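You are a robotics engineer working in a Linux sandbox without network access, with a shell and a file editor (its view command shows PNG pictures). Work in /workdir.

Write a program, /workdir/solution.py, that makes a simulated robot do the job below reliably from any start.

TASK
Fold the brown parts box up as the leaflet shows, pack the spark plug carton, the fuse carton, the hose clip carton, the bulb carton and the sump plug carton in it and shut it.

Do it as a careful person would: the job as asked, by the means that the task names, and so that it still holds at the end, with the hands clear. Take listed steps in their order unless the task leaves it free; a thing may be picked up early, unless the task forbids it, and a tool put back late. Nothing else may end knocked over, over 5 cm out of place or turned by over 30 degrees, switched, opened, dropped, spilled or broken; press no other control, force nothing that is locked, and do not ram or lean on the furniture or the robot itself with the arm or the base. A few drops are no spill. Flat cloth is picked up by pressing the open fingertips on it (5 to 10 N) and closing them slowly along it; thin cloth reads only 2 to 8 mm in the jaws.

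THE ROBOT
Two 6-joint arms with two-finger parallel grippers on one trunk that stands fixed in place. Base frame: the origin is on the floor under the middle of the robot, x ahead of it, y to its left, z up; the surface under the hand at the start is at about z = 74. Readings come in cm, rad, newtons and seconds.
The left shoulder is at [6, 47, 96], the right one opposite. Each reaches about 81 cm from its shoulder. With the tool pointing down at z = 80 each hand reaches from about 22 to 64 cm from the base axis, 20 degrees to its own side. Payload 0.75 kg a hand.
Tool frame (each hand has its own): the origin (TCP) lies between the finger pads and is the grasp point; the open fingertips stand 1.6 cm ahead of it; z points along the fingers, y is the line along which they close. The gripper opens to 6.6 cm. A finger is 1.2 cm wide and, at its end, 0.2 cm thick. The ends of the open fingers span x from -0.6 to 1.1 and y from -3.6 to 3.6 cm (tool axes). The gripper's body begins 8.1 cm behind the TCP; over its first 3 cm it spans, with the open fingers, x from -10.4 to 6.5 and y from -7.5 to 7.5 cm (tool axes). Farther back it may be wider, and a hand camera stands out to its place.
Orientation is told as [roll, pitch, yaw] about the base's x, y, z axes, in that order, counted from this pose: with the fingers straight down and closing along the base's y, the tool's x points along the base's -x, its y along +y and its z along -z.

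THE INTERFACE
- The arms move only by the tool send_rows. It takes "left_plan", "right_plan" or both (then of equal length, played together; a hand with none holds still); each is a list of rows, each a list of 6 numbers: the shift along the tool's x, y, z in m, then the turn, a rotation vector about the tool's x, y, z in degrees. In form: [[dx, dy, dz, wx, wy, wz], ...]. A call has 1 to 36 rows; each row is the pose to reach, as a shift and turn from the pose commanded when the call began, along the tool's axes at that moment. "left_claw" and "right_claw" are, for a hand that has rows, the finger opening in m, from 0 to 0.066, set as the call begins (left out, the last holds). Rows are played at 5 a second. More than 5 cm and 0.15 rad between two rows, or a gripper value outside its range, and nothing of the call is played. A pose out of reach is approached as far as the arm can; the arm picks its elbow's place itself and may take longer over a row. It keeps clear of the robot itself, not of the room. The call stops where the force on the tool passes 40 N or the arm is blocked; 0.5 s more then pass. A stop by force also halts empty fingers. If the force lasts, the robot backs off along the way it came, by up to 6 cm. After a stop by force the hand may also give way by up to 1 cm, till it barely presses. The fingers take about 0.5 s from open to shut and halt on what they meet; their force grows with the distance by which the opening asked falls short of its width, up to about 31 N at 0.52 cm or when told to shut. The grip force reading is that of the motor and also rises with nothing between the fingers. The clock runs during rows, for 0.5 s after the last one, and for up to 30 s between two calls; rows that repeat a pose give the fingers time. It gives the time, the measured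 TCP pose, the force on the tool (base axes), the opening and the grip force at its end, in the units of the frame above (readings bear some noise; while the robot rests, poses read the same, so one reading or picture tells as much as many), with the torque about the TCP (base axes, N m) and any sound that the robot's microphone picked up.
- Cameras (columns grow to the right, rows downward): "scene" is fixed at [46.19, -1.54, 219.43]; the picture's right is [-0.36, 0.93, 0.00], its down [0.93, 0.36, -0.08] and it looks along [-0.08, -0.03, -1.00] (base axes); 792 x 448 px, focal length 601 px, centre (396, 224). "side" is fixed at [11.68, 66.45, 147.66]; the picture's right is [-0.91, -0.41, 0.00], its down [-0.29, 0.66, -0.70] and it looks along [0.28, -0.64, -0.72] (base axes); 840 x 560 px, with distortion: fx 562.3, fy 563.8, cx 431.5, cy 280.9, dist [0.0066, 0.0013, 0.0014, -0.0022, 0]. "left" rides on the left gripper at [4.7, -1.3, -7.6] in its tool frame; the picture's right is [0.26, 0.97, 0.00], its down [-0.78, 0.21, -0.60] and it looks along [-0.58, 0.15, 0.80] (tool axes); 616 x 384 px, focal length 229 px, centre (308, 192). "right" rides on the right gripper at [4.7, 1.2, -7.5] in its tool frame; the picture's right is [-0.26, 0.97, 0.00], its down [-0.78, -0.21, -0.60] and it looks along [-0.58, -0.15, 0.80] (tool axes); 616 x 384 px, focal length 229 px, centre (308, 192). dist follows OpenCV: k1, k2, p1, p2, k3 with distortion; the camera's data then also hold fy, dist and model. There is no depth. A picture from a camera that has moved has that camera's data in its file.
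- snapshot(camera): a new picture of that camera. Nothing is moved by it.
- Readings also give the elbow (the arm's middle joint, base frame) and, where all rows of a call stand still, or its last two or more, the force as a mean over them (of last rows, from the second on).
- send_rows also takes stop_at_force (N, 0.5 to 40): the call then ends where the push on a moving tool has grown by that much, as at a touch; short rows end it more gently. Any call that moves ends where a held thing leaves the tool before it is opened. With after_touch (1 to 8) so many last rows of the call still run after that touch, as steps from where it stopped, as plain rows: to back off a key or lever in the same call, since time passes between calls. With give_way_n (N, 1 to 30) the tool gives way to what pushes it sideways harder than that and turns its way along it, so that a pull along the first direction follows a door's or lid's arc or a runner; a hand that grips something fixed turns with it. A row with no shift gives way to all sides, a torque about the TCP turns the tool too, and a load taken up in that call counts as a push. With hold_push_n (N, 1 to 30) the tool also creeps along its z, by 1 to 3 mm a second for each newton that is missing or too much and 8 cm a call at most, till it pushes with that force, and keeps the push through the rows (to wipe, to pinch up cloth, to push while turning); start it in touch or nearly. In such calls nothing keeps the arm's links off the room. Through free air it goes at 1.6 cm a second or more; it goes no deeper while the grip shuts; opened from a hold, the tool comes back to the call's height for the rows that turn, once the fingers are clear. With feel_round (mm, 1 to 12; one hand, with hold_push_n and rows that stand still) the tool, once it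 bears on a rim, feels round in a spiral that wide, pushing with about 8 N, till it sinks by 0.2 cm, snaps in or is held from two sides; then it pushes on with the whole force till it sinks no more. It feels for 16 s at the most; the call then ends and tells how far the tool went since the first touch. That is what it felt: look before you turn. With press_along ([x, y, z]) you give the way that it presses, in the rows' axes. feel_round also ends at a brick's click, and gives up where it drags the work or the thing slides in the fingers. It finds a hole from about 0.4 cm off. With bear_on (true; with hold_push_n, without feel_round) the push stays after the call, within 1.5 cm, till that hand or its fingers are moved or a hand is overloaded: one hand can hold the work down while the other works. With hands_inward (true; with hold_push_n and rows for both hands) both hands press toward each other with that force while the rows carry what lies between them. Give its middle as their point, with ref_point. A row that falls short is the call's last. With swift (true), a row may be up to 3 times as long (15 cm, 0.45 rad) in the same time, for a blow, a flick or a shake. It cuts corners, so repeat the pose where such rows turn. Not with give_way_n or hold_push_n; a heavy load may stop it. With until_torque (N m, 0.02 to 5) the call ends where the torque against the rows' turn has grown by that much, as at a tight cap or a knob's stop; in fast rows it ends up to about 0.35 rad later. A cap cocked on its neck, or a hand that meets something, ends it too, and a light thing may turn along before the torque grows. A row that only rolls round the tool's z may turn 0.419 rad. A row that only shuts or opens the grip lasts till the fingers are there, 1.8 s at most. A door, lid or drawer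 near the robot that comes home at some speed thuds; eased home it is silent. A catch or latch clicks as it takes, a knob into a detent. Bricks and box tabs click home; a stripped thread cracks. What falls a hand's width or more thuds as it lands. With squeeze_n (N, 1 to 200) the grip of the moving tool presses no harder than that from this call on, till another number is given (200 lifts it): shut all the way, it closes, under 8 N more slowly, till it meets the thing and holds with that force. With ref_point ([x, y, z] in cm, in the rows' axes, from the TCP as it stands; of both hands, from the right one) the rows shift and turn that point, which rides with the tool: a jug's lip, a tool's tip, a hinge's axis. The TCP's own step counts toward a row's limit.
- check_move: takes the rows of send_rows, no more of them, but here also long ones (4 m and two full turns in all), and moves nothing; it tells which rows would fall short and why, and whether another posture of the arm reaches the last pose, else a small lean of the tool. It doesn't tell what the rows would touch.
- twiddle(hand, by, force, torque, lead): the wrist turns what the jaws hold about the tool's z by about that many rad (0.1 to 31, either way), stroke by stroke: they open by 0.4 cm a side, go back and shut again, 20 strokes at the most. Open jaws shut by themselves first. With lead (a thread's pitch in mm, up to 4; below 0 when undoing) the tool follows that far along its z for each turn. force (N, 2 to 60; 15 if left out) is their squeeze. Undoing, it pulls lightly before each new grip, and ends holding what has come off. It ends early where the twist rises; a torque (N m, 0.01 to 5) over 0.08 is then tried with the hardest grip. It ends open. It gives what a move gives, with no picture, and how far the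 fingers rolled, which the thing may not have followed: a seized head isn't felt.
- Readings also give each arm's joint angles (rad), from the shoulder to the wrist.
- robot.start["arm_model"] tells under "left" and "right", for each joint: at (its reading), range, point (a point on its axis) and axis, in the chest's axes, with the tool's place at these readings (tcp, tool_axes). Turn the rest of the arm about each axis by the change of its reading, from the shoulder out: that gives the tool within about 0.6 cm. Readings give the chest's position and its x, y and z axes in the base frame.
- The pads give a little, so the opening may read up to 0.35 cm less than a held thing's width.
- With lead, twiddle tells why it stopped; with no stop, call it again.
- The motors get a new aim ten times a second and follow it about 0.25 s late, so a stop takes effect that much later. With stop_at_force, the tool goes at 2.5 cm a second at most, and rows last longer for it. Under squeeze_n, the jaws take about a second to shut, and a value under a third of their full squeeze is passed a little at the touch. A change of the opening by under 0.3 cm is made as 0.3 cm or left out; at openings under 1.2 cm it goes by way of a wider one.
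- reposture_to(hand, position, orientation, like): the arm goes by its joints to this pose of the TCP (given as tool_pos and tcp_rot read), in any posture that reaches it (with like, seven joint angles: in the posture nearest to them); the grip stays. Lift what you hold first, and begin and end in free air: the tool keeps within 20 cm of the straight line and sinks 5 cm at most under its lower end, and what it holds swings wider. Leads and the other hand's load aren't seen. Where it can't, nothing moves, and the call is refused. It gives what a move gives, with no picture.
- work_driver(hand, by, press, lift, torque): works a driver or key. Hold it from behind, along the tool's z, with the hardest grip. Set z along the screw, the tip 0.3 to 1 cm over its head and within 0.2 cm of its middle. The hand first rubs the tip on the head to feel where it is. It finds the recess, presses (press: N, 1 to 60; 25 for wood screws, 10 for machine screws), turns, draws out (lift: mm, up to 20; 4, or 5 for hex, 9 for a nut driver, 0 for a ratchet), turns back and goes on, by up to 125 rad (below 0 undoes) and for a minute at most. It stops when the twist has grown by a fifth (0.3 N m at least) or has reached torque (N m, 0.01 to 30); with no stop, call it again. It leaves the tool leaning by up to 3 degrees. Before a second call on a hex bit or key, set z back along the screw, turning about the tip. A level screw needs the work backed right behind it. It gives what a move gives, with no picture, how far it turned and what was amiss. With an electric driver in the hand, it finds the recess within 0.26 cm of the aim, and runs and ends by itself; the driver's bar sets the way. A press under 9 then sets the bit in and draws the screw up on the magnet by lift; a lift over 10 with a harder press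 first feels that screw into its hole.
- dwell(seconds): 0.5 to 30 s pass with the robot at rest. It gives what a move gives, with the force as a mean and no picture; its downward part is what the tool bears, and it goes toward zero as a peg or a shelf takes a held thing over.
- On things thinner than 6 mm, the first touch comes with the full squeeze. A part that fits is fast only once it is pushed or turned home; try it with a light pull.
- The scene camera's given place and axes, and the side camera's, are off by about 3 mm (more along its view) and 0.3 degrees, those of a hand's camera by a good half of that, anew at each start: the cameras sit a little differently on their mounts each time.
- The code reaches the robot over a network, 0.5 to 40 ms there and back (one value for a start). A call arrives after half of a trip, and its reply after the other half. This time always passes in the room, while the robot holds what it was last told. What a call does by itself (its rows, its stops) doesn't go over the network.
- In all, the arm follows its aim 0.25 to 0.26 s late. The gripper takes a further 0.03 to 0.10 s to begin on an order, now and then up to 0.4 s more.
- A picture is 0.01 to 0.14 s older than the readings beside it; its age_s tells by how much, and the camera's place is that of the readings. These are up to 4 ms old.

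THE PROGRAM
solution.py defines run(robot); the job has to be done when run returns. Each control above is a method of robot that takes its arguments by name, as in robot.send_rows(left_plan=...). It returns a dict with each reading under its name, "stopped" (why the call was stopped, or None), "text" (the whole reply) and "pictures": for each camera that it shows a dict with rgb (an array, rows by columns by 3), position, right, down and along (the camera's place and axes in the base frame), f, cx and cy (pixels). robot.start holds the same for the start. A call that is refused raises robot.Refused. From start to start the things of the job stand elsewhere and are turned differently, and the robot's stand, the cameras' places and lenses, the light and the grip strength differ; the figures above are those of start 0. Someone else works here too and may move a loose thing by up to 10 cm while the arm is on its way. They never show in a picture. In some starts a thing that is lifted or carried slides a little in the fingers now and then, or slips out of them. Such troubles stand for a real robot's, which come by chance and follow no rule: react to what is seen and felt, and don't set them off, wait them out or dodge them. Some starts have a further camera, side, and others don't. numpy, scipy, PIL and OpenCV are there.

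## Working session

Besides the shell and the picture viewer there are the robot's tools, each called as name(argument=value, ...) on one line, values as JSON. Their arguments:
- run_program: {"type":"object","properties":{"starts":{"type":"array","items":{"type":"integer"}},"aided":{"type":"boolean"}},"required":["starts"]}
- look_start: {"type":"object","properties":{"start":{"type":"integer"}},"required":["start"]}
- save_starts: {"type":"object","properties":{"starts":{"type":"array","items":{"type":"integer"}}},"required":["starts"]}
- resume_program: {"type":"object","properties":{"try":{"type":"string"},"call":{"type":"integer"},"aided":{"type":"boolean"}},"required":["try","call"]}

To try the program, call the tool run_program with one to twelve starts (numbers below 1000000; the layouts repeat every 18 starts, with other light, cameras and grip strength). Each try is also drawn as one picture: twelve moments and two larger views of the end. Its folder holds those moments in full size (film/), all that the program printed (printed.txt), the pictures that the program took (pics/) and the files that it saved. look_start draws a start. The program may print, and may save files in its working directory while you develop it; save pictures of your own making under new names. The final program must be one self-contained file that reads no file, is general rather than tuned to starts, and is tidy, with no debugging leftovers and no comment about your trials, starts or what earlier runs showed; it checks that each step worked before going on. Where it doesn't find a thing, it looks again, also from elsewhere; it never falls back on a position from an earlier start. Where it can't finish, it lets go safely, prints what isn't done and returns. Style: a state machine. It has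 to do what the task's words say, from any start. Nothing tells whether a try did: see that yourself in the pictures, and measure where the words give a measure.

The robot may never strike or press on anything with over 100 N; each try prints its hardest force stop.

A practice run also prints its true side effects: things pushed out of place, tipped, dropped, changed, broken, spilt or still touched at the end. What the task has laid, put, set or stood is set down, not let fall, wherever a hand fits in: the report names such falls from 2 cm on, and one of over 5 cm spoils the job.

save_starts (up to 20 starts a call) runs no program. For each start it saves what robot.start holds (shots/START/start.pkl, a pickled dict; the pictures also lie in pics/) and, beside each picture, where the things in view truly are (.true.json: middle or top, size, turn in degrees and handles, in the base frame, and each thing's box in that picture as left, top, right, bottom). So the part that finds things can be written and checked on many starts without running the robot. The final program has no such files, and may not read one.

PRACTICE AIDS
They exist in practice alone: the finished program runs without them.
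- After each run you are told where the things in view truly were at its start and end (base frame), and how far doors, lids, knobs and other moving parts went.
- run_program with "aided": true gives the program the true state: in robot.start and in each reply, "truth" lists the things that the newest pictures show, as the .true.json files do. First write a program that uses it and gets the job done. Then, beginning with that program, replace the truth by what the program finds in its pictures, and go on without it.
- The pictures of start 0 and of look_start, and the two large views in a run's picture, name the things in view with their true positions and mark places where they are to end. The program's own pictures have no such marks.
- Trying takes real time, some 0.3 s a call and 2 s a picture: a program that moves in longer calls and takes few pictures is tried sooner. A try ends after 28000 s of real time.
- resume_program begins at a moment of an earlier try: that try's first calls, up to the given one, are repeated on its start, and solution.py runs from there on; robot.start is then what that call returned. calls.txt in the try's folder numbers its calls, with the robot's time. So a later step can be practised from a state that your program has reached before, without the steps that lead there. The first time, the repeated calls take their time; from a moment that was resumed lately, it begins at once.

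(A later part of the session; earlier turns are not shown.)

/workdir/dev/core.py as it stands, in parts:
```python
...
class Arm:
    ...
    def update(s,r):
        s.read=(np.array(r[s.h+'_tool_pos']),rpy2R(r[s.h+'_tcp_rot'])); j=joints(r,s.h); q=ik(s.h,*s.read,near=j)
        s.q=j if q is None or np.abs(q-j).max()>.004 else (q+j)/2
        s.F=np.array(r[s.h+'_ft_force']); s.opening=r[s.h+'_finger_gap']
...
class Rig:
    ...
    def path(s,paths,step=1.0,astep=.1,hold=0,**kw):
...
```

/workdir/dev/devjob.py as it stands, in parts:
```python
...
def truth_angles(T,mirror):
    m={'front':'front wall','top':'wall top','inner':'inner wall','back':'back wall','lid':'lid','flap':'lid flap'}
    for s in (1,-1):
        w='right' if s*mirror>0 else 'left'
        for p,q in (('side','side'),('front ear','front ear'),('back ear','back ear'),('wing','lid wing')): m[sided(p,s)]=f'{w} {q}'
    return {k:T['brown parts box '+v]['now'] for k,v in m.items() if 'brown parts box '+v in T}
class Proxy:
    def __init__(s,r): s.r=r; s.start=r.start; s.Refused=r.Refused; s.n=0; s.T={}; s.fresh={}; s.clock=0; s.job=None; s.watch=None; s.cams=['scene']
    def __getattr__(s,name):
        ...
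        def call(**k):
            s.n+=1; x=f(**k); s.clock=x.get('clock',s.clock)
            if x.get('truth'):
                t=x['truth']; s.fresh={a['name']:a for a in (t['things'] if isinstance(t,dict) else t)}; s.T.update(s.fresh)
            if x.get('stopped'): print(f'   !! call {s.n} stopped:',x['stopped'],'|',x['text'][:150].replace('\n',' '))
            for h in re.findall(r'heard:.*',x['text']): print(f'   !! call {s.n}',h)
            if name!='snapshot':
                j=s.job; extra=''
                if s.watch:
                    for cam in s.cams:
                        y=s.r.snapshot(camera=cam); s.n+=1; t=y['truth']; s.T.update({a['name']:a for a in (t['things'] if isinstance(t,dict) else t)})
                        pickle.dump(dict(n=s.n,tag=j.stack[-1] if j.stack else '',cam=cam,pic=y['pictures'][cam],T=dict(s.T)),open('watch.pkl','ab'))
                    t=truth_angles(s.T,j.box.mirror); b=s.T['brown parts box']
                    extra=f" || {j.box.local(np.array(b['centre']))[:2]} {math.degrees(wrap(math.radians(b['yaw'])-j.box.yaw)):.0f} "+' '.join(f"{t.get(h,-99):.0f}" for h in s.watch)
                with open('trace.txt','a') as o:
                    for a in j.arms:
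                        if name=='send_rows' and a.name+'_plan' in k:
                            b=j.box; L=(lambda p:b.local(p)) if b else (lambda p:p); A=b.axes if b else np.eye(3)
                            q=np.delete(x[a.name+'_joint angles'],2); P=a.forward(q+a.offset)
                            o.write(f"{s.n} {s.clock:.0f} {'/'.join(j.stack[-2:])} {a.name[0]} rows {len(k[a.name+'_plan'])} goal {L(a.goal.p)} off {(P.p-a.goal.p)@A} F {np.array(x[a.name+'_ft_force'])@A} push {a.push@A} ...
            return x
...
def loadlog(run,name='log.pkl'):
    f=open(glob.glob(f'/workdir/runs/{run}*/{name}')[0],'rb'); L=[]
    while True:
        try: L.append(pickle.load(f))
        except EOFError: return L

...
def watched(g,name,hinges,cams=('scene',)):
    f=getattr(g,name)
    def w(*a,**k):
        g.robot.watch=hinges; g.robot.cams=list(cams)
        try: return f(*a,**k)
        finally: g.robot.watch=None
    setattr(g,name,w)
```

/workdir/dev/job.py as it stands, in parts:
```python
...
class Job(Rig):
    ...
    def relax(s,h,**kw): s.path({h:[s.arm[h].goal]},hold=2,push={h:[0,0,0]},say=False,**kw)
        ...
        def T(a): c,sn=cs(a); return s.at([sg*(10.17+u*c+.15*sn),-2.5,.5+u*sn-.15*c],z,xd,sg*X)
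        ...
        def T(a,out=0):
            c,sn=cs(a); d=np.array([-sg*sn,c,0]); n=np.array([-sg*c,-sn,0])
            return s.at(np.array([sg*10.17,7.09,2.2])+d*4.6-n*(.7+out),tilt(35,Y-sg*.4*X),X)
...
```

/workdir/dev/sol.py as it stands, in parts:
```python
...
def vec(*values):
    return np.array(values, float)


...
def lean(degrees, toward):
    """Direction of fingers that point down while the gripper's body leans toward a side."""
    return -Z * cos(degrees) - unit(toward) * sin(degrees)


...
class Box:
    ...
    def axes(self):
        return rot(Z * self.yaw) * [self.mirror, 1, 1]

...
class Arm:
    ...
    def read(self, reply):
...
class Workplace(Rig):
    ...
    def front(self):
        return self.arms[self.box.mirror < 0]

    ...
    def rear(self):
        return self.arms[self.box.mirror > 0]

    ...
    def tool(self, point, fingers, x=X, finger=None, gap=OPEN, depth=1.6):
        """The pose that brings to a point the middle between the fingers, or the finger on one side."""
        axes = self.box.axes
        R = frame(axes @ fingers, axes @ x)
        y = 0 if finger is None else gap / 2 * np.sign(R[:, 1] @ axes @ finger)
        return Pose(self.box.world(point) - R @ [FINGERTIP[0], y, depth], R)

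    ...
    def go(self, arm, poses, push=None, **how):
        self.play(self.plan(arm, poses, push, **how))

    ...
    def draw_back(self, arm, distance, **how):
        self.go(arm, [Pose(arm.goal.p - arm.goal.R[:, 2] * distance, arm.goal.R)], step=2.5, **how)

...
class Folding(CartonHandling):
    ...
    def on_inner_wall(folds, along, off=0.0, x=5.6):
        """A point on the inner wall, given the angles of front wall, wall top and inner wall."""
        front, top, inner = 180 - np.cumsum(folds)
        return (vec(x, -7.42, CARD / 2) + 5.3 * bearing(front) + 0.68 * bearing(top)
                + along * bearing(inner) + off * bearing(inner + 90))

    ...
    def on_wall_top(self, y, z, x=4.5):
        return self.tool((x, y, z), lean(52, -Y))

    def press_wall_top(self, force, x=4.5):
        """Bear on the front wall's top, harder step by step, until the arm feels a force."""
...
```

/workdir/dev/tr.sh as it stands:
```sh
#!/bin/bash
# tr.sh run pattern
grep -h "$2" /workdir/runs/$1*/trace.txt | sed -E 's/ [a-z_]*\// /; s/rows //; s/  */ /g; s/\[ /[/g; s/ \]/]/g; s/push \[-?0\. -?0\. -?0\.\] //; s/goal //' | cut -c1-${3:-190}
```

```bash
cd /workdir/runs; for d in 05[4-9]_* 06[0-3]_*; do echo "$d: $(grep -h "heard\|Could not\|force on" $d/out.txt | cut -c1-90 | tr '\n' '|')"; done; grep -n "def latch" -A32 /workdir/dev/job.py | cut -c1-190 | head -70; sed -n 1,75p /workdir/src/b_vision.py | grep -n "PANELS" -A22 | head -40
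```

```text
054_start0: Could not turn the front ears in: the left arm cannot reach [28.0, 15.0, 85.0]|
054_start13: Could not turn the front ears in: the left arm cannot reach [28.0, 16.0, 85.0]|
054_start14: Could not turn the front ears in: the left arm cannot reach [28.0, 15.0, 85.0]|
054_start2: Could not turn the front ears in: the left arm cannot reach [28.0, 15.0, 85.0]|
054_start7: Could not roll the front wall over the ears: the inner wall is not between the fingers|   !! call 257 heard: thud|
054_start9: Could not roll the front wall over the ears: the tabs do not click home|
055_start9:    !! call 330 heard: click, click|
056_start7: 
057_start7: 
058_start9: 
059_start7:    !! call 268 heard: click, click|   !! call 280 stopped: stopped in row 3 (left hand): the force on the tool passed its lim|sol.Trouble: stopped in row 3 (left hand): the force on the tool passed its limit at 47 N |
060_start9:    !! call 307 stopped: stopped in row 3 (right hand): the force on the tool passed its li|sol.Trouble: stopped in row 3 (right hand): the force on the tool passed its limit at 43 N|
061_start9: 
062_start9:    !! call 299 heard: click, click|
063_start9:    !! call 298 heard: click, click|
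```

```bash
cd /workdir; cat src/b_vision.py
```

```text
# ---------------------------------------------------------------- pictures

class Picture:
    """A camera picture, the place it was taken from, and its pixels sorted by colour."""

    def __init__(self, data, pose=None, slack=(0.15, 0.4)):
        self.data = data
        axes = np.column_stack([data['right'], data['down'], data['along']])
        self.pose = pose or Pose(vec(*data['position']), Rotation.from_matrix(axes).as_matrix())
        self.slack = slack  # how far off that place may be, in cm and degrees
        rgb = cv2.GaussianBlur(data['rgb'].astype(np.float32), (0, 0), 0.6)
        self.red_over_blue = rgb[..., 0] - rgb[..., 2]
        self.warmth = self.red_over_blue / (rgb.sum(2) + 40)
        self.light = np.log(rgb.mean(2) + 8)
        red, green, blue = np.moveaxis(np.log(rgb + 8), 2, 0)
        u, v = red - green, blue - green
        table = (u < -0.17) & (u > -0.7) & (abs(v + 0.2 * (u + 0.35)) < 0.13)
        card = (u > 0.07) & (u < 0.45) & (v < -0.14) & (v > -0.7) & (v < -0.9 * u)
        usual = np.median(self.light[table | card]) if (table | card).any() else 5.0
        black = (self.light < usual - 0.6) & (abs(u) < 0.28) & (abs(v) < 0.28)
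        hand = cv2.morphologyEx(black.astype(np.uint8), cv2.MORPH_OPEN, np.ones((7, 7)))
        masks = {'table': table & (hand == 0), 'card': card & (hand == 0),
                 'clear': cv2.dilate(hand, np.ones((7, 7))) == 0,
                 'green': (u < -0.3) & (v < -0.18), 'red': (u > 0.55) & (v > -0.35),
                 'yellow': (v < -0.75) & (u < 0.38), 'blue': (v > 0.3) & (u < -0.2),
                 'white': (abs(u) < 0.12) & (abs(v) < 0.13) & (self.light > usual + 0.1)}
        self.mask = {name: mask.astype(np.float32) for name, mask in masks.items()}

    def project(self, points):
        seen = (points - self.pose.p) @ self.pose.R
        depth = np.maximum(seen[..., 2], 0.5)
        x, y = seen[..., 0] / depth, seen[..., 1] / depth
        data = self.data
        if 'dist' in data:
            k1, k2, p1, p2, k3 = data['dist']
            r = x * x + y * y
            gain = 1 + r * (k1 + r * (k2 + r * k3))
            x, y = (x * gain + 2 * p1 * x * y + p2 * (r + 2 * x * x),
                    y * gain + p1 * (r + 2 * y * y) + 2 * p2 * x * y)
        pixels = np.stack([x * data['f'] + data['cx'], y * data.get('fy', data['f']) + data['cy']], -1)
        return np.where(seen[..., 2:] > 1.5, pixels - 0.5, -1e3)

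    def sample(self, image, pixels):
        """Values of an image, or of a named mask, at a two-dimensional array of pixels."""
        image = self.mask[image] if isinstance(image, str) else image
        return cv2.remap(image, pixels.astype(np.float32), None, cv2.INTER_LINEAR)

    def from_above(self, image, height=0.0):
        """The picture laid out on the map of the table."""
        return self.sample(image, self.project(MAP_POINTS + Z * height))

    def edges(self, pixels, normals, reach):
        """Offsets along the normals, and there the steps from card to table and in brightness."""
        offsets = np.arange(-reach - 4, reach + 4.1, 0.5)
        line = pixels[:, None] + normals[:, None] * offsets[:, None]

        def profile(image):
            values = self.sample(image, line)
            return lambda shift: values[:, 8 + shift:len(offsets) - 8 + shift]

        warmth, colour, light, clear = map(profile, (self.warmth, self.red_over_blue, self.light, 'clear'))
        to_table = (warmth(-6) > 0.09) & (np.minimum(warmth(4), warmth(7)) < -0.035)
        return (offsets[8:-8], to_table * (colour(-2) - colour(2)) / 16,
                abs(light(-2) - light(2)) * (clear(0) > 0.99) / 0.16)


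MAP_CELL = 0.5
MAP_X, MAP_Y = np.arange(0, 90, MAP_CELL), np.arange(-80, 80, MAP_CELL)
MAP_POINTS = np.stack(np.broadcast_arrays(MAP_X[:, None], MAP_Y, TABLE), -1)


def map_index(points):
    cells = np.round((points[..., :2] - [MAP_X[0], MAP_Y[0]]) / MAP_CELL).astype(int)
    return cells[..., 0].clip(0, len(MAP_X) - 1), cells[..., 1].clip(0, len(MAP_Y) - 1)


def disc(radius):
    size = 2 * round(radius / MAP_CELL) + 1
    return cv2.getStructuringElement(cv2.MORPH_ELLIPSE, (size, size))


def around(point, radius):
    return np.linalg.norm(MAP_POINTS[..., :2] - point[:2], axis=2) < radius


def bench_maps(picture):
    """Maps of the bench top in front of the leaflet, and of the leaflet that leans at its far edge."""
    table = cv2.morphologyEx((picture.from_above('table') > 0.5).astype(np.uint8), cv2.MORPH_OPEN, disc(1.5))
    outlines, _ = cv2.findContours(table, cv2.RETR_EXTERNAL, cv2.CHAIN_APPROX_SIMPLE)
    pieces = [outline for outline in outlines if cv2.contourArea(outline) * MAP_CELL ** 2 > 150]
    if not pieces:
        raise Trouble('the bench top is not in view')
    top = cv2.fillConvexPoly(np.zeros_like(table), cv2.convexHull(np.vstack(pieces)), 1)
    paper = (picture.from_above('white') > 0.5) & (MAP_X > 52)[:, None] & (abs(MAP_Y) < 46)
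    leaflet = cv2.morphologyEx(paper.astype(np.uint8), cv2.MORPH_CLOSE, disc(0.5))
    _, labels, sizes, _ = cv2.connectedComponentsWithStats(leaflet)
    large = np.flatnonzero(sizes[1:, cv2.CC_STAT_AREA] * MAP_CELL ** 2 > 60) + 1
    leaflet = np.maximum.accumulate(np.isin(labels, large), 0)
    return (top > 0) & ~leaflet, leaflet


def fingertip_pixels(pictures, expected):
    """Where the open fingers' tip corners show in a hand camera's pictures."""
    light = np.max([picture.light for picture in pictures], 0)
    found = []
    for side, pixel in zip((-1, 1), expected):
        patch = cv2.getRectSubPix(light, (33, 33), tuple(map(float, pixel)))
        patch = np.exp(cv2.resize(patch, (165, 165), interpolation=cv2.INTER_CUBIC))
        finger, ground = np.percentile(patch, (6, 65))
        rows, columns = np.nonzero(patch < finger + 0.4 * (ground - finger))
        tip = np.argmax(-side * 0.5 * columns - 0.87 * rows)
        found.append(pixel + (vec(columns[tip], rows[tip]) - 82) / 5)
    return np.array(found)


# ---------------------------------------------------------------- the box

CARD = 0.3
Panel = namedtuple('Panel', 'parent pivot axis outline')


def blank_panels():
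    """The flat blank in the box frame: x along the front wall, y from the front toward the lid."""
    def mirrored(corners):
        return [(-x, y) for x, y in reversed(corners)]

    def panel(parent, pivot, axis, corners):
        return Panel(parent, vec(*pivot, CARD / 2), axis, np.array(corners))

    panels = {}
    for name, parent, hinge, corners in (
            ('floor', None, 0, [(10.17, -7.42), (10.17, 7.42)]),
            ('front', 'floor', -7.42, [(10.2, -12.72), (10.2, -7.42)]),
            ('top', 'front', -12.72, [(9.85, -13.4), (9.85, -12.72)]),
            ('inner', 'top', -13.4, [(9.62, -18.57), (9.85, -13.4)]),
            ('back', 'floor', 7.42, [(10.2, 7.42), (10.2, 12.69)]),
            ('lid', 'back', 12.69, [(9.75, 12.69), (9.75, 26.49)]),
            ('flap', 'lid', 26.49, [(9.2, 26.49), (8.05, 31.0)])):
        panels[name] = panel(parent, (0, hinge), np.sign(hinge) * X, corners + mirrored(corners))
    wall = [(10.17, -7.09), (15.48, -7.09), (15.48, 7.09), (10.17, 7.09)]
    ear = [(10.48, 7.09), (15.27, 7.09), (15.27, 11.15), (14.25, 13.08), (10.48, 13.08)]
    front_ear = [(x, -y) for x, y in reversed(ear)]
    wing = [(9.69, 13.25), (10.64, 13.5), (11.3, 13.95), (12.19, 14.85), (13.3, 16.5),
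            (14.2, 18.2), (14.2, 24.15), (9.69, 25.95)]
    for side in (1, -1):
        for part, parent, pivot, axis, corners in (
                ('side', 'floor', (side * 10.17, 0), -side * Y, wall),
                ('front ear', sided('side', side), (0, -7.09), -X, front_ear),
                ('back ear', sided('side', side), (0, 7.09), X, ear),
                ('wing', 'lid', (side * 9.69, 0), -side * Y, wing)):
            panels[sided(part, side)] = panel(parent, pivot, axis, corners if side > 0 else mirrored(corners))
    return panels


def sided(part, side):
    return ('near ' if side > 0 else 'far ') + part


def carried_by(hinge, name):
    return name is not None and (name == hinge or carried_by(hinge, PANELS[name].parent))


def rim_samples():
    """Points along the rims of both faces: panel, point, direction, face, and whether it is a cut."""
    samples = []
    for number, (name, panel) in enumerate(PANELS.items()):
        hinges = [each for other, each in PANELS.items() if name in (other, each.parent) and each.parent]
        for a, b in zip(panel.outline, np.roll(panel.outline, -1, 0)):
            count = int(np.linalg.norm(b - a) / 0.5)
            for x, y in (a + (b - a) * (k + 0.5) / count for k in range(count)):
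                cut = all(abs(np.cross(vec(x, y, 0) - each.pivot, each.axis)[2]) > 0.01 for each in hinges)
                if not (name == 'inner' and y < -18.5 and 3.6 < abs(x) < 7.6):  # the tabs stand out there
                    samples += [(number, (x, y, CARD * (0.5 + 0.35 * face)), (*unit(b - a), 0), face, cut)
                                for face in (-1, 1)]
    return [np.array(column) for column in zip(*samples)]


def half_planes(outline):
    along = unit(np.roll(outline, -1, 0) - outline)
    out = np.column_stack([along[:, 1], -along[:, 0]])
    return np.resize(np.column_stack([out, -dot(out, outline)]), (8, 3))


PANELS = blank_panels()
HINGES = list(PANELS)[1:]
CARRIES = np.array([[carried_by(hinge, name) for hinge in HINGES] for name in PANELS])
RIM_PANEL, RIM_POINT, RIM_ALONG, RIM_FACE, RIM_CUT = rim_samples()
BOUNDS = np.array([half_planes(panel.outline) for panel in PANELS.values()])
Contour = namedtuple('Contour', 'panel point pixel normal free')


class Box:
    """Where the box lies and how far its hinges are folded.

    The box frame is mirrored if need be, so that its x always points to the robot.
    """

    def __init__(self, centre, yaw):
        self.centre, self.yaw = centre, yaw
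        self.mirror = -1 if math.cos(yaw) > 0 else 1
        self.angle = dict.fromkeys(HINGES, 0.0)

    @property
    def axes(self):
        return rot(Z * self.yaw) * [self.mirror, 1, 1]

    def world(self, points):
        return self.centre + np.asarray(points, float) @ self.axes.T

    def local(self, points):
        return (points - self.centre) @ self.axes

    def frames(self):
        """Turns and shifts that take each panel from the flat blank into the room."""
        frames = {'floor': (self.axes, self.centre)}
        for name in HINGES:
            panel = PANELS[name]
            (R, t), fold = frames[panel.parent], rot(panel.axis * math.radians(self.angle[name]))
            frames[name] = R @ fold, t + R @ (panel.pivot - fold @ panel.pivot)
        return [np.array(column) for column in zip(*frames.values())]

    def surface(self):
        """Points all over the card."""
        flat = grid((-15.4, 15.4), (-18.5, 30.9), step=0.4)
        within = (BOUNDS @ np.column_stack([flat, np.ones(len(flat))]).T).max(1) <= 0
        flat = np.column_stack([flat, np.full(len(flat), CARD / 2)])
        return np.vstack([flat[inside] @ R.T + t for inside, R, t in zip(within, *self.frames())])

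    def shadow(self, eye):
        """The panels' outlines as they fall on the table when seen from a point."""
        for panel, R, t in zip(PANELS.values(), *self.frames()):
            rays = np.insert(panel.outline, 2, CARD / 2, 1) @ R.T + t - eye
            yield eye + rays * (TABLE - eye[2]) / rays[:, 2:]

    def contour(self, picture):
        """The rims that show against the room (free) or against card well behind them."""
        (R, t), eye = self.frames(), picture.pose.p
        point = np.einsum('nij,nj->ni', R[RIM_PANEL], RIM_POINT) + t[RIM_PANEL]
        along, face = np.einsum('nij,nj->ni', R[RIM_PANEL], RIM_ALONG), R[RIM_PANEL, :, 2]
        out, face, view = np.cross(along, face) * self.mirror, face * RIM_FACE[:, None], unit(eye - point)
        across = unit(np.cross(along, view))
        across *= np.sign(dot(across, face + out))[:, None]
        face_seen, cut_seen = dot(view, face) > 0, dot(view, out) > 0
        cut_width = CARD * dot(view, out) * picture.data['f'] / np.linalg.norm(eye - point, axis=1)
        ridge = face_seen & RIM_CUT & (cut_width > 2.5) & (point[:, 2] > TABLE + 1)
        shown = (ridge | (face_seen != cut_seen)) & (picture.sample('clear', picture.project(point)[None])[0] > 0)
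        panel, point, along, across, ridge = (each[shown] for each in (RIM_PANEL, point, along, across, ridge))
        origin = np.einsum('pji,pj->pi', R, eye - t)[:, None]

        def depth_behind(targets):
            rays = (targets - eye) @ R
            with np.errstate(all='ignore'):
                ratio = (CARD / 2 - origin[..., 2]) / rays[..., 2]
                spot = origin + rays * ratio[..., None]
                spot[..., 2] = 1
                hit = (ratio > 0) & ((spot @ BOUNDS.transpose(0, 2, 1)).max(2) <= 0)
            hit[panel, np.arange(len(panel))] = False
            return (np.where(hit, ratio, np.inf).min(0) - 1) * np.linalg.norm(targets - eye, axis=1)

        behind = np.minimum(depth_behind(point + 0.2 * across), depth_behind(point + 0.38 * across))
        keep = (depth_behind(point) > -0.6) & ((behind > 1.2) | ridge)
        pixel = picture.project(point)
        normal = unit(picture.project(point + 0.05 * along) - pixel)[:, ::-1] * [1, -1]
        normal *= np.sign(dot(normal, picture.project(point + 0.05 * across) - pixel))[:, None]
        return Contour(panel[keep], point[keep], pixel[keep], normal[keep], (np.isinf(behind) & ~ridge)[keep])

    def search(self, picture, yaws):
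        """Find the box anywhere on the table, by its silhouette at its present folds."""
        seen = picture.from_above('card') - picture.from_above('table')
        outlines = [points[:, :2] - self.centre[:2] for points in self.shadow(picture.pose.p)]
        radius, best = 72, (0,)
        seen = np.pad(seen, radius)
        allowed = (abs(MAP_X - 42) < 22)[:, None] & (abs(MAP_Y) < 32)
        for yaw in yaws:
            shape = np.zeros((2 * radius + 1,) * 2, np.float32)
            for outline in outlines:
                cells = outline @ rot(Z * (yaw - self.yaw))[:2, :2].T / MAP_CELL + radius
                cv2.fillConvexPoly(shape, np.round(cells[:, ::-1]).astype(np.int32), 1)
            shape = 2 * shape - cv2.dilate(shape, disc(3))
            score = cv2.matchTemplate(seen, shape, cv2.TM_CCORR) * allowed / abs(shape).sum()
            best = max(best, (score.max(), yaw, score.argmax()))
        if best[0] < 0.45:
            return False
        self.centre, self.yaw = MAP_POINTS.reshape(-1, 3)[best[2]].copy(), best[1]
        return True

    def evidence(self, pictures):
        """How well the pictures bear out the present pose and folds, in rim samples."""
        total = 0.0
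        for picture in pictures:
            rim = self.contour(picture)
            if len(rim.pixel):
                _, to_table, shade = picture.edges(rim.pixel, rim.normal, 1.5)
                inside = picture.sample('table', (rim.pixel - 3 * rim.normal)[None])[0]
                outside = picture.sample('card', (rim.pixel + 3 * rim.normal)[None])[0]
                edge = np.maximum(to_table, shade).max(1).clip(0, 1)
                total += np.sum(edge - 0.4 - inside - 0.6 * outside * rim.free)
        return total

    def scan(self, pictures, hinge, low, high):
        """Find a hinge's angle within a range; tell by how much it beats any rival angle."""
        angles = np.arange(low, high + 1, 3.0)
        guess, scores = self.angle[hinge], []
        for self.angle[hinge] in angles:
            scores.append(self.evidence(pictures) - 0.02 * abs(self.angle[hinge] - guess))
        self.angle[hinge] = best = angles[np.argmax(scores)]
        return max(scores) - np.max(scores, where=abs(angles - best) > 14, initial=min(scores))

    def fit(self, pictures, loose=(), ignore=(), shift=(0.6, 2.0), reaches=(12, 8, 5, 4, 3)):
        """Refine pose, folds and the cameras' places on the rims; tell the share of rims matched.

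        The loose hinges may turn freely; what the ignored ones carry is left out.
        """
        leeway = np.concatenate(
            [[shift[0], shift[0], math.radians(shift[1])],
             [math.radians(8 if hinge in loose else 1.5 if self.angle[hinge] else 0.05) for hinge in HINGES]]
            + [np.repeat([each.slack[0], math.radians(each.slack[1])], 3) for each in pictures])
        used = ~CARRIES[:, [HINGES.index(hinge) for hinge in ignore]].any(1)
        moved, first = np.zeros(len(leeway)), 3 + len(HINGES)
        for reach in reaches:
            rows, errors, weights, count = [np.zeros((0, len(leeway)))], [[]], [[]], 0
            for k, picture in enumerate(pictures):
                rim = self.contour(picture)
                rim = Contour(*(column[used[rim.panel]] for column in rim))
                if len(rim.pixel):
                    error, weight = rim_offsets(picture, rim, reach)
                    own, camera = self.slopes(picture, rim)
                    rows.append(np.zeros((len(error), len(leeway))))
                    rows[-1][:, :first], rows[-1][:, first + 6 * k:first + 6 * k + 6] = own, camera
                    errors.append(error)
                    weights.append(weight)
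                    count += len(error)
            slope, error, weight = np.vstack(rows), np.concatenate(errors), np.concatenate(weights)
            step, scale = np.zeros(len(leeway)), max(0.7, reach / 6)
            for _ in range(4):
                trust = weight / (scale ** 2 + (error - slope @ step) ** 2) / 4
                step = np.linalg.solve(slope.T @ (slope * trust[:, None]) + np.diag(leeway ** -2),
                                       slope.T @ (trust * error) - moved / leeway ** 2)
            moved += step
            self.centre, self.yaw = self.centre + vec(*step[:2], 0), self.yaw + step[2]
            for hinge, change in zip(HINGES, np.degrees(step[3:first])):
                self.angle[hinge] += change if hinge in loose or self.angle[hinge] else 0
            for picture, change in zip(pictures, step[first:].reshape(-1, 6)):
                picture.pose = Pose(picture.pose.p + change[:3], rot(change[3:]) @ picture.pose.R)
        return np.sum((weight > 0) & (abs(error - slope @ step) < 1.5)) / (count + 20)

    def slopes(self, picture, rim):
        """How each rim sample moves across its edge with pose and folds, and with the camera."""
        pull = np.stack([dot(picture.project(rim.point + 0.01 * axis) - rim.pixel, rim.normal) / 0.01
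                         for axis in (X, Y, Z)], 1)
        R, t = self.frames()
        columns = [pull[:, 0], pull[:, 1], np.cross(rim.point - self.centre, pull)[:, 2]]
        for k, hinge in enumerate(HINGES):
            pivot, axis = R[k + 1] @ PANELS[hinge].pivot + t[k + 1], R[k + 1] @ PANELS[hinge].axis
            columns.append(np.cross(rim.point - pivot, pull) @ axis * self.mirror * CARRIES[rim.panel, k])
        return np.column_stack(columns), -np.hstack([pull, np.cross(rim.point - picture.pose.p, pull)])


def rim_offsets(picture, rim, reach):
    """How far, in pixels, the picture's edges lie from the model's rims, and their weights."""
    offsets, to_table, shade = picture.edges(rim.pixel, rim.normal, reach)
    edge = np.where(rim.free[:, None], to_table, shade * (reach <= 5))
    peaks = (edge > 0.5) & (edge >= np.roll(edge, 1, 1)) & (edge >= np.roll(edge, -1, 1))
    best = np.argmax(peaks * np.sqrt(abs(edge)) * np.exp(-(offsets / reach) ** 2), 1)[:, None]
    around = np.take_along_axis(edge, (best + np.arange(-2, 3)).clip(0, len(offsets) - 1), 1).clip(0) ** 2
    error = offsets[best[:, 0]] + 0.5 * (around @ np.arange(-2, 3)) / (around.sum(1) + 1e-9)
    return error, peaks.any(1) * np.where(rim.free, 1.0, 0.3)


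# ---------------------------------------------------------------- the cartons

CARTONS = {'spark plug': ('green', (9.0, 2.3, 2.3)), 'fuse': ('red', (7.0, 2.8, 2.0)),
           'hose clip': ('white', (6.5, 3.4, 2.4)), 'bulb': ('yellow', (6.0, 3.4, 2.2)),
           'sump plug': ('blue', (5.5, 4.0, 2.2))}


def cuboid_edges():
    """Points along a cube's edges, with the normals of the two faces that meet there."""
    samples = [(a * np.roll(Y, k) + b * np.roll(Z, k) + along * np.roll(X, k), a * np.roll(Y, k), b * np.roll(Z, k))
               for k in range(3) for a in (-1, 1) for b in (-1, 1) for along in np.linspace(-0.8, 0.8, 7)]
    return [np.array(column) for column in zip(*samples)]


EDGE_POINT, EDGE_FACE_A, EDGE_FACE_B = cuboid_edges()


class Carton:
    """One carton: size is along the axes of its pose, length first and height last."""

    def __init__(self, name):
        self.name, self.colour, self.size = name, CARTONS[name][0], vec(*CARTONS[name][1])
        self.pose = None

    def points(self, pose=None):
        pose = pose or self.pose
        return pose.p + grid(*zip(-self.size / 2, self.size / 2), step=0.4) @ pose.R.T

    def outline_match(self, picture, centres, axes, margin):
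        """For many poses, the share of the silhouette with ground outside it and none inside."""
        eye = np.einsum('nji,nj->ni', axes, picture.pose.p - centres)[:, None]
        point = EDGE_POINT * self.size / 2
        on_outline = dot(eye - point, EDGE_FACE_A) * dot(eye - point, EDGE_FACE_B) < 0
        across = unit(np.cross(np.cross(EDGE_FACE_A, EDGE_FACE_B), eye - point))
        across *= margin * np.sign(dot(across, EDGE_FACE_A + EDGE_FACE_B))[..., None]
        ground = picture.mask['table'] + picture.mask['card']
        outside, inside = (picture.sample(ground, picture.project(centres[:, None] + each @ axes.transpose(0, 2, 1)))
                           for each in (point + across, point - across))
        return dot(outside - inside, on_outline) / on_outline.sum(1)

    def fit(self, picture, pose, shift, turn, normal=Z):
        """The best pose within a shift and a turn in the plane across a normal, and its match."""
        plane = frame(normal, pose.R[:, 0])
        pixel = np.linalg.norm(pose.p - picture.pose.p) / picture.data['f']
        while True:
            steps = grid((-1, 1), (-1, 1), (-1, 1), step=0.3) * [shift, shift, math.radians(turn)]
            centres = pose.p + steps[:, :2] @ plane[:, :2].T
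            axes = Rotation.from_rotvec(steps[:, 2:] * normal).as_matrix() @ pose.R
            margin = max(0.12, 1.3 * pixel, 0.35 * shift)
            match = sum(self.outline_match(picture, centres, axes, margin * k) for k in (0.7, 1.4)) / 2
            near_best = np.flatnonzero(match > match.max() - 0.01)
            best = near_best[np.argmin(np.linalg.norm(steps[near_best] - steps[near_best].mean(0), axis=1))]
            pose = Pose(centres[best], axes[best])
            if shift < 0.25:
                return pose, match[best] * self.colour_match(picture, pose)
            shift, turn = shift * 0.4, turn * 0.4

    def colour_match(self, picture, pose):
        pixels = picture.project(pose.p + (self.points(pose) - pose.p) * 0.8)[None]
        share = {colour: picture.sample(colour, pixels).mean() for colour, _ in CARTONS.values()}
        own = share.pop(self.colour)
        share.pop('white', None)
        return float(np.clip(own / 0.15 - sum(share.values()) / 0.1, 0, 1))

    def search(self, picture, where):
        """Find the carton, lying on any of its long faces, in a part of the map."""
        colour = cv2.blur(picture.from_above(self.colour, 2), (5, 5))
        ground = cv2.blur(picture.from_above('table', 2) + picture.from_above('card', 2), (25, 25))
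        promise = colour * ground * where
        flat, found = vec(*CARTONS[self.name][1]), [(0.0, self.size, None)]
        for _ in range(4):
            spot = MAP_POINTS.reshape(-1, 3)[promise.argmax()]
            if promise.max() < 0.08 or max(match for match, _, _ in found) > 0.75:
                break
            promise *= np.linalg.norm(MAP_POINTS - spot, axis=2) > 5
            for self.size, doubt in ((flat, 0), (flat[[0, 2, 1]], 0.12)):
                for yaw in (0, 60, 120):
                    guess = Pose(spot + Z * self.size[2] / 2, rot(Z * math.radians(yaw)))
                    pose, match = self.fit(picture, guess, 2.2, 35)
                    found.append((match - doubt, self.size, pose))
        match, size, pose = max(found, key=lambda each: each[0])
        self.size, self.pose = (size, pose) if match > 0.45 else (found[0][1], self.pose)
        return match > 0.45
```

```bash
cd /workdir/dev; python - <<'E'
s=open('devjob.py').read()
s=s.replace("""                    for cam in s.cams:
                        y=s.r.snapshot(camera=cam); s.n+=1; t=y['truth']; s.T.update({a['name']:a for a in (t['things'] if isinstance(t,dict) else t)})""","""                    new={}
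                    for cam in s.cams:
                        y=s.r.snapshot(camera=cam); s.n+=1; t=y['truth']; new.update({a['name']:a for a in (t['things'] if isinstance(t,dict) else t)}); s.T.update(new)""")
s=s.replace("t=truth_angles(s.T,j.box.mirror); b=s.T['brown parts box']","t=truth_angles(new,j.box.mirror); b=s.T['brown parts box']")
s=s.replace("""f"{t.get(h,-99):.0f}" for h in s.watch)""","""f"{t[h]:.1f}" if h in t else '?' for h in s.watch)
                    if s.watch[:3]==['front','top','inner'] and all(h in t for h in s.watch[:3]):
                        P=j.on_inner_wall([t[h] for h in s.watch[:3]],5.17); extra+=f' foot {P[1]:.2f} {P[2]:.2f}'""")
s=s.replace("for h in re.findall(r'heard:.*',x['text']): print(f'   !! call {s.n}',h)","for h in re.findall(r'heard:.*',x['text']): print(f'   !! call {s.n}',h); s.clicks+=h.count('click')")
s=s.replace("s.watch=None; s.cams=['scene']","s.watch=None; s.cams=['scene']; s.clicks=0")
open('devjob.py','w').write(s)
E
grep -n "click\|def " job.py | cut -c1-140 | head -60; python - <<'E'
import sys; sys.path.insert(0,'/workdir/dev')
from devjob import *
L=loadlog('065_start7'); print([k for k in L[-1]['T']]); print(L[-1]['T']['brown parts box inner wall']); print(L[-1]['fresh'])
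E
```

```text
3:def tilt(deg,toward):
7:    def at(s,pt,z,x,finger=None,gap=6.6,depth=1.6):
11:    def up(s,h,dz,**kw): p,R=s.arm[h].goal; s.path({h:[(p+UP*dz,R)]},step=2.5,say=False,**kw)
12:    def back(s,h,d,**kw): p,R=s.arm[h].goal; s.path({h:[(p-R[:,2]*d,R)]},step=2.5,say=False,**kw)
13:    def relax(s,h,**kw): s.path({h:[s.arm[h].goal]},hold=2,push={h:[0,0,0]},say=False,**kw)
14:    def reach(s,h,pose,above,gap,**kw):
18:    def hold(s,h,x,y,force=22,lam=30,toward=None,xd=X,above=8,z=.3):
23:    def unhold(s,h,dz=9): s.relax(h); s.up(h,dz)
24:    def look(s,h,tag=''):
35:    def drag(s,c,yaw,force=8):
49:    def need(s,name,lo,hi=999):
51:    def pry(s,h,x,end,hinge,f=6,top=46,lam=12,gap=4.6,curl=0,dbg=False):
61:    def lift_ear(s,sg,**k):
63:    def ear_pose(s,sg,a,lam=38,pin=(3.7,1.6),back=0):
66:    def raise_side(s,sg):
77:    def crease_side(s,sg,top=150):
79:        def T(a): c,sn=cs(a); return s.at([sg*(10.17+u*c+.15*sn),-2.5,.5+u*sn-.15*c],z,xd,sg*X)
88:    def turn_ear(s,h,sg,end,flip,first=-12,top=151):
89:        def E(e,z=3.3,v=4.7):
94:    def chain(s,x,c,u=3.,n=-.15):
97:    def G(s,c,back=0,x=5.6): return s.at(s.chain(x,c,2.9+back,0),tilt(90-sum(c),-Y),X,depth=1.2)
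98:    def via(s,a,b,n=3): return [s.G(np.array(a)+(np.array(b)-a)*k/n) for k in range(1,n+1)]
99:    def raise_front(s,x=5.6):
106:    def crease_inner(s,over=(27,10,83)):
110:    def W(s,c,out=0,dz=0,u=3.,x=5.6,first=(86,14,56),low=2.7):
114:    def roll_front(s):
121:    def clamp(s,lean=22,kx=-3.3,x=5.4):
130:    def seat(s,x=4.5):
137:    def sweep_ear(s,sg,top=156):
139:        def T(a,out=0):
145:    def fold_over(s,at,o,L,top,xd,f,side=0,dy=0,lam1=30,gap=6.4,lift=42,low=0,f2=4,down=70):
147:        def T(r,z,lam=7,side=0,dy=0):
150:        def press(P,a,f,lift=0,**k):
162:        def P(a):
171:    def Lid(s,b,a=0,d=10.5,out=0):
174:    def lift_lid(s):
176:        def G(b,back=0):
185:    def shut(s):
192:        def N(a,f,r=3): return s.at(np.array([0,7.42,5.42])+13.8*u(90+a)+r*u(90+a+f)+.3*u(a+f),tilt(58,-Y),X)
['brown parts box', 'spark plug carton', 'brown parts box inside', 'fuse carton', 'hose clip carton', 'bulb carton', 'sump plug carton', 'brown parts box left front ear', 'brown parts box left side', 'brown parts box front wall', 'brown parts box wall top', 'brown parts box inner wall', 'brown parts box left back ear', 'brown parts box back wall', 'amber lens', 'brown parts box right front ear', 'brown parts box lid', 'brown parts box right back ear', 'brown parts box right lid wing', 'brown parts box right side', 'brown parts box left lid wing', 'brown parts box lid flap', 'clear lens']
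{'name': 'brown parts box inner wall', 'centre': [41.5, -12.7, 79.5], 'handles': [[41.5, -10.9, 79.8]], 'moves': 'turns', 'axis': [-1.0, -0.01, 0.0], 'pivot': [41.5, -15.3, 79.0], 'now': 78.2, 'shut_open': [90.0, 0.0]}
['brown parts box', 'spark plug carton', 'brown parts box inside', 'fuse carton', 'hose clip carton', 'bulb carton', 'sump plug carton', 'brown parts box inner wall', 'brown parts box left front ear', 'brown parts box wall top', 'brown parts box front wall', 'brown parts box left side', 'brown parts box right side', 'brown parts box right front ear', 'brown parts box right back ear', 'brown parts box back wall']
```

```bash
cd /workdir; cat > solution.py <<'E'
import sys; sys.path.insert(0,'/workdir/dev')
from devjob import *
@practice
def run(g):
    Job.TRIES=2
    H=['front','top','inner','near front ear','far front ear']
    def latch():
        s=g; front, rear = s.front, s.rear
        s.robot.watch=H; s.robot.cams=['scene','left','right']
        def home(): return truth_angles(s.robot.T,s.box.mirror)['top']>85
        def foot(y, z, x=-4.5): return s.tool((x, y, z), lean(44, Y + 0.2 * X))
        s.stack.append('base')
        s.relax(rear)
        s.go(rear, [s.tool((0, 2.5, 1.5), lean(30, Y)), foot(0, 1.5), foot(-5, 1.0)], step=1.5, rest=1, learn=True)
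        s.go(rear, [foot(-6.3, 0.8)], -2 * Y, step=0.3, rest=2)
        s.go(rear, [foot(-6.3, 0.45)], vec(0, -3, -11), step=0.3, rest=2)
        s.go(front, [front.goal], claw=2.2, rest=2)
        s.draw_back(front, 8)
        s.go(front, [s.on_wall_top(-7.5, 8), s.on_wall_top(-6, 7)], claw=0, step=2, rest=1, learn=True)
        Job.press_wall_top(s,35)
        if home(): raise SystemError('base ok')
        s.stack[-1]='B'
        s.go(rear,[foot(-6.3,0.9)],-3*Y,step=.3,rest=2)
        s.go(rear,[rear.goal],-6*Y,rest=3)
        s.go(rear,[rear.goal],-9*Y,rest=3)
        if home(): raise SystemError('B ok')
        s.stack[-1]='C'
        s.go(front,[front.goal],-6*Z,rest=3)
        Job.press_wall_top(s,35)
        if home(): raise SystemError('C ok')
        s.stack[-1]='D'
        p=s.box.axes.T@front.push
        for dy in (3,-3,-6):
            s.go(front,[front.goal],p+dy*Y,rest=3)
            if home(): raise SystemError('D ok')
        s.stack[-1]='E'
        s.go(front,[front.goal],p,rest=2)
        for f in (-3,-1,1):
            s.go(rear,[rear.goal],f*Y,rest=3)
            if home(): raise SystemError('E ok')
        raise SystemError('no')
    g.latch_front=latch
    watched(g,'clamp_front',H,['scene','left','right'])
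    g.run()
E
python -c "
import ast;ast.parse(open('/workdir/solution.py').read())"; cd dev; sed -n 114,137p job.py | cut -c1-260; ./tr.sh 065_start6 "roll_front\|clamp_front" 150 | head -40; grep -v "^      look\|hold_down" ../runs/065_start6/out.txt | sed -n 10,70p | cut -c1-200
```

```text
    def roll_front(s):
        F=s.F; T=s.W
        c=(42,6,47); P,gap=T(c,3); s.path({F:[T(c,7,6)[0],T(c,6,1)[0],P]},claw={F:gap},step=2,hold=1,say=False)
        s.path({F:[T(c)[0] for c in (c,(58,8,49),(72,11,52),(86,14,56))]},step=.7,push={F:[0,1.5,-2]}); s.snap(F,'up')
        for c in ((88,15,70),(88,16,85),(88,18,100),(88,22,115),(88,35,120),(88,48,120),(89,60,119)):
            P,gap=T(c); s.path({F:[P]},claw={F:gap},step=.5,astep=.06,hold=1,push={F:[0,0,-3 if c[2]<110 else 0]}); s.snap(F,'curl')
            if s.arm[F].F[2]>22: raise SystemError('jam')
    def clamp(s,lean=22,kx=-3.3,x=5.4):
        F,K=s.F,s.K; T=lambda a,z:s.at([x,-7.05,z],tilt(a,X),X)
        s.path({F:[T(0,2.6),T(lean,1.9)]},claw={F:1.6},hold=1,push={F:[0,0,0]},say=False)
        s.path({F:[T(lean,1.9)]},claw={F:0},hold=4); s.snap(F,'shut')
        s.relax(K); P=lambda y,z:s.at([kx,y,z],tilt(40,Y),X)
        s.path({K:[s.at([0,2.5,1.5],tilt(30,Y),X),P(0,1.5),P(-5,1.1)]},step=1.5,hold=1,learn=True,say=False)
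        s.path({K:[P(-6.4,.75)]},step=.3,hold=2,push={K:[0,-4,0]})
        s.path({K:[P(-6.4,.5)]},step=.3,hold=2,push={K:[0,-5,-14]}); s.snap(F,'held')
        s.path({F:[T(lean,1.9)]},claw={F:2.2},hold=2,say=False); s.back(F,7); s.snap(F,'free')
    def seat(s,x=4.5):
        F=s.F; P=lambda y,z:s.at([x,y,z],tilt(52,-Y),X)
        s.path({F:[P(-7.5,8),P(-6,7)]},claw={F:0},step=2,hold=1,learn=True,say=False)
        s.path({F:[P(-6,5.7)]},step=.3,hold=1,push={F:[0,0,-5]}); s.snap(F,'touch')
        for f in (14,24): s.path({F:[P(-6,5.55)]},hold=3,push={F:[0,0,-f]}); s.snap(F,'press')
        s.dwell(8); s.snap(F,'press'); s.relax(F); s.path({F:[P(-7,8),P(-9,10)]},step=2,say=False); s.snap(F,'off')
        s.relax(s.K); s.back(s.K,6); s.look(F,'off')
    def sweep_ear(s,sg,top=156):
299 497 roll_front l 18 [5.35 -17.46 5.71] off [0.13 0.02 -0.13] F [1.33 -0.97 1.8] gap 5.41
300 501 roll_front l 17 [5.35 -7.75 5.97] off [0.15 0.17 -0.07] F [2.98 -3.22 3.9] push [-0. 1.5 -2.] gap 5.41
301 502 roll_front l 4 [5.35 -7.3 5.76] off [0.11 0.05 0.02] F [2.24 -1.54 1.7] push [0. 0. -3.] gap 4.96
302 503 roll_front l 4 [5.35 -7.14 5.49] off [0.01 0.06 0.11] F [1.34 -1.37 3.1] push [0. 0. -3.] gap 4.4
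303 505 roll_front l 4 [5.35 -7.07 5.2] off [0. 0.2 0.26] F [0.7 0.02 3.5] push [0. 0. -3.] gap 3.67
304 506 roll_front l 2 [5.35 -7.07 5.2] off [-0.03 0.17 0.24] F [0.4 -0.19 2.2] push [0. 0. -3.] gap 3.66
304 506 roll_front r 2 [-0.26 3.29 1.79] off [-0.11 -0.16 -0.09] F [-0.41 0.49 29.2] push [0. 0. -27.] gap 0.0
305 507 roll_front l 4 [5.35 -7.11 4.9] off [-0.11 0.27 0.27] F [2.97 -2.72 6.] gap 2.87
306 509 roll_front l 4 [5.35 -7.16 4.66] off [-0.12 0.26 0.28] F [0.93 -0.98 4.] gap 2.11
307 511 clamp_front l 6 [5.77 -6.7 4.38] off [0.21 0.52 0.09] F [2.21 -0.44 3.] push [0. 0. -2.] gap 2.65
308 513 clamp_front l 6 [5.74 -6.12 2.57] off [0.08 0.4 0.03] F [-0.39 -0.21 3.] push [0. 0. -4.] gap 3.59
309 515 clamp_front l 11 [5.74 -6.72 2.57] off [0.12 0.81 -0.04] F [-4.58 10.99 -2.9] gap 3.28
310 518 clamp_front l 3 [5.74 -6.72 2.57] off [0.06 0.86 -0.02] F [-0.93 1.08 0.1] gap 3.88
311 520 clamp_front l 11 [5.74 -6.72 2.57] off [0.01 0.71 -0.14] F [-1.65 1.86 0.2] gap 3.21
312 522 clamp_front l 3 [5.74 -6.72 2.57] off [0.03 0.81 -0.13] F [-1.85 1.85 0.2] gap 4.01
313 525 clamp_front l 11 [5.74 -6.72 2.57] off [0.03 0.81 -0.16] F [-2.36 2.24 -0.6] gap 3.93
314 526 clamp_front l 3 [5.74 -6.72 2.57] off [0.04 0.58 -0.14] F [-0.67 -1.02 0.3] gap 4.59
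341 575 roll_front l 13 [5.35 -17.46 5.71] off [0.02 -0.04 -0.05] F [0.92 -0.77 1.5] gap 5.39
342 579 roll_front l 17 [5.35 -7.75 5.97] off [0.23 -0.22 -0.46] F [1.64 -4.35 1.5] push [0. 1.5 -2.] gap 5.42
343 581 roll_front l 4 [5.35 -7.3 5.76] off [0.17 -0.32 -0.56] F [0.44 -1.39 -0.8] push [0. 0. -3.] gap 4.79
344 582 roll_front l 4 [5.35 -7.14 5.49] off [0.08 -0.22 -0.31] F [0.65 -1.68 -0.2] push [0. 0. -3.] gap 4.22
345 584 roll_front l 4 [5.35 -7.07 5.2] off [0.08 -0.19 -0.17] F [-0.41 0.29 2.] push [0. 0. -3.] gap 3.49
346 585 roll_front l 4 [5.35 -7.11 4.9] off [0.03 0.08 0.14] F [1.97 -2.04 3.6] gap 2.86
347 586 roll_front l 4 [5.35 -7.16 4.66] off [0.05 0.11 0.2] F [1.06 -1.87 1.8] gap 1.73
348 587 roll_front l 2 [5.35 -7.16 4.66] off [0.02 0.12 0.22] F [2.27 -5.43 7.3] gap 1.72
348 587 roll_front r 2 [-0.25 3.3 1.79] off [-0.4 -0.26 -0.1] F [-1.43 -5.45 20.9] push [0. 0. -22.] gap 0.0
349 589 clamp_front l 6 [5.77 -6.7 4.38] off [0.35 0.46 -0.11] F [1.71 -0.45 2.2] push [0. 0. -2.] gap 2.65
350 591 clamp_front l 6 [5.74 -6.12 2.57] off [0.14 0.31 -0.08] F [-1.5 0.05 5.7] push [0. 0. -4.] gap 3.59
351 594 clamp_front l 11 [5.74 -6.72 2.57] off [0.26 0.71 -0.17] F [-4.3 9.37 -8.2] gap 3.21
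352 596 clamp_front l 3 [5.74 -6.72 2.57] off [0.15 0.86 -0.13] F [0.37 0.91 -0.3] gap 3.93
353 598 clamp_front l 11 [5.74 -6.72 2.57] off [0.22 0.7 -0.15] F [-1.14 1.26 0.1] gap 3.2
354 600 clamp_front l 3 [5.74 -6.72 2.57] off [0.2 0.91 -0.12] F [-1.98 2.64 -0.1] gap 3.91
355 602 clamp_front l 11 [5.74 -6.72 2.57] off [0.2 0.84 -0.16] F [-0.74 1.38 0.] gap 3.81
356 604 clamp_front l 3 [5.74 -6.72 2.57] off [0.16 0.64 -0.12] F [0.53 -0.88 -0.8] gap 4.33
sides @34 t=71
  set_aside['spark plug'] @34 t=71
    transfer['spark plug'] @34 t=71
      spot@37 moved 0.3 spark plug [25.6  30.84 75.15] [9.  2.3 2.3] err [0.1  0.14 0.05] 0 tilt 0
      set_down['spark plug'] @46 t=92
      spot@56 moved 0.2 spark plug [50.17 36.07 75.15] [9.  2.3 2.3] err [0.07 0.57 0.05] 0 tilt 0
  set_aside['fuse'] @56 t=103
    transfer['fuse'] @56 t=103
      spot@59 moved 0.1 fuse [38.89 34.88 75.  ] [7.  2.8 2. ] err [0.29 0.38 0.  ] -2 tilt 0
   !! call 65 stopped: stopped in row 1 (left hand): the held thing left the tool; the commanded pose is now the measured one | clock: 114.0 left_tool_pos: [38.72, 34.37, 81.02] left_tcp_rot: [0.007, 
Could not fold the sides up: stopped in row 1 (left hand): the held thing left the tool; the commanded pose is now the measured one
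come_clear @65 t=114
take_stock['SIDES'] @74 t=127
       spark plug [50.44 36.07 75.15] [9.  2.3 2.3] err [0.34 0.57 0.05] 5 tilt 0
       fuse [39.21 34.94 75.  ] [7.  2.8 2. ] err [0.21 0.34 0.  ] 5 tilt 0
       hose clip [53.95 25.47 75.2 ] [6.5 3.4 2.4] err [0.35 0.37 0.  ] -0 tilt 0
       bulb [ 58.61 -42.47  75.1 ] [6.  3.4 2.2] err [0.81 0.43 0.  ] 9 tilt 0
       sump plug [ 25.   -59.76  75.1 ] [5.5 4.  2.2] err [ 1.1  -0.06  0.  ] 0 tilt 0
sides @79 t=136
  set_aside['fuse'] @79 t=136
    transfer['fuse'] @79 t=136
      spot@82 moved 0.2 fuse [39.03 34.76 75.  ] [7.  2.8 2. ] err [0.03 0.16 0.  ] -1 tilt 0
      set_down['fuse'] @89 t=152
      spot@98 moved 0.2 fuse [29.78 42.08 75.  ] [7.  2.8 2. ] err [-0.12  0.08  0.  ] 3 tilt 0
  set_aside['hose clip'] @98 t=162
    transfer['hose clip'] @98 t=162
      spot@101 moved 0.2 hose clip [53.86 25.63 75.2 ] [6.5 3.4 2.4] err [0.26 0.53 0.  ] 0 tilt 0
      set_down['hose clip'] @110 t=179
      spot@120 moved 0.6 hose clip [59.81 42.6  75.2 ] [6.5 3.4 2.4] err [0.11 0.7  0.  ] 2 tilt 0
  drag_box @120 t=190
  raise_side[1] @144 t=218
    start_panel['left', 46, 0.9] @144 t=218
      ground 0.08
  crease_side[1, 150] @172 t=261
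  raise_side[-1] @184 t=287
    start_panel['left', 46, 0.9] @184 t=287
      ground 0.08
  crease_side[-1, 150] @211 t=329
front_ears @224 t=355
  turn_front_ear[-1, 151] @234 t=366
  turn_front_ear[1, 151] @246 t=396
front_wall @260 t=431
  raise_front @270 t=440
    start_panel['left', 36, 0.9] @270 t=440
      ground 0.07
  roll_front @298 t=493
   !! call 303 stopped: stopped in row 4 (left hand): the held thing left the tool; the commanded pose is now the measured one | clock: 505.1 left_tool_pos: [35.61, 11.23, 79.36] left_tcp_rot: [-0.608
  clamp_front @306 t=509
Could not roll the front wall over the ears: the front wall does not close up
come_clear @314 t=526
take_stock['FRONT_WALL'] @326 t=550
       spark plug [50.45 36.1  75.15] [9.  2.3 2.3] err [0.35 0.6  0.05] 5 tilt 0
       fuse [30.02 42.26 75.  ] [7.  2.8 2. ] err [0.12 0.26 0.  ] 5 tilt 0
       hose clip [59.9  42.37 75.2 ] [6.5 3.4 2.4] err [0.2  0.47 0.  ] 1 tilt 0
       bulb [ 58.54 -42.39  75.1 ] [6.  3.4 2.2] err [0.74 0.51 0.  ] 8 tilt 0
       sump plug [ 24.97 -59.75  75.1 ] [5.5 4.  2.2] err [ 1.07 -0.05  0.  ] 1 tilt 0
front_wall @331 t=558
  roll_front @340 t=572
   !! call 347 stopped: stopped in row 4 (left hand): the held thing left the tool; the commanded pose is now the measured one | clock: 586.4 left_tool_pos: [35.39, 10.94, 78.87] left_tcp_rot: [-0.304
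  clamp_front @348 t=587
Could not roll the front wall over the ears: the front wall does not close up
```

```bash
cd /workdir; sed -i "s/    watched(g,'clamp_front',H,\['scene','left','right'\])/    for n in ('roll_front','clamp_front'): watched(g,n,H,['scene','left','right'])/; s/Job.TRIES=2/Job.TRIES=2/" solution.py; python - <<'E'
s=open('/workdir/solution.py').read()
s=s.replace("    g.run()\n","""    fw=g.front_wall
    def once():
        try: return fw()
        except Trouble as e: raise SystemError(str(e))
    g.front_wall=once
    g.run()
""")
open('/workdir/solution.py','w').write(s)
E
tail -12 solution.py
```

```text
        for f in (-3,-1,1):
            s.go(rear,[rear.goal],f*Y,rest=3)
            if home(): raise SystemError('E ok')
        raise SystemError('no')
    g.latch_front=latch
    for n in ('roll_front','clamp_front'): watched(g,n,H,['scene','left','right'])
    fw=g.front_wall
    def once():
        try: return fw()
        except Trouble as e: raise SystemError(str(e))
    g.front_wall=once
    g.run()
```

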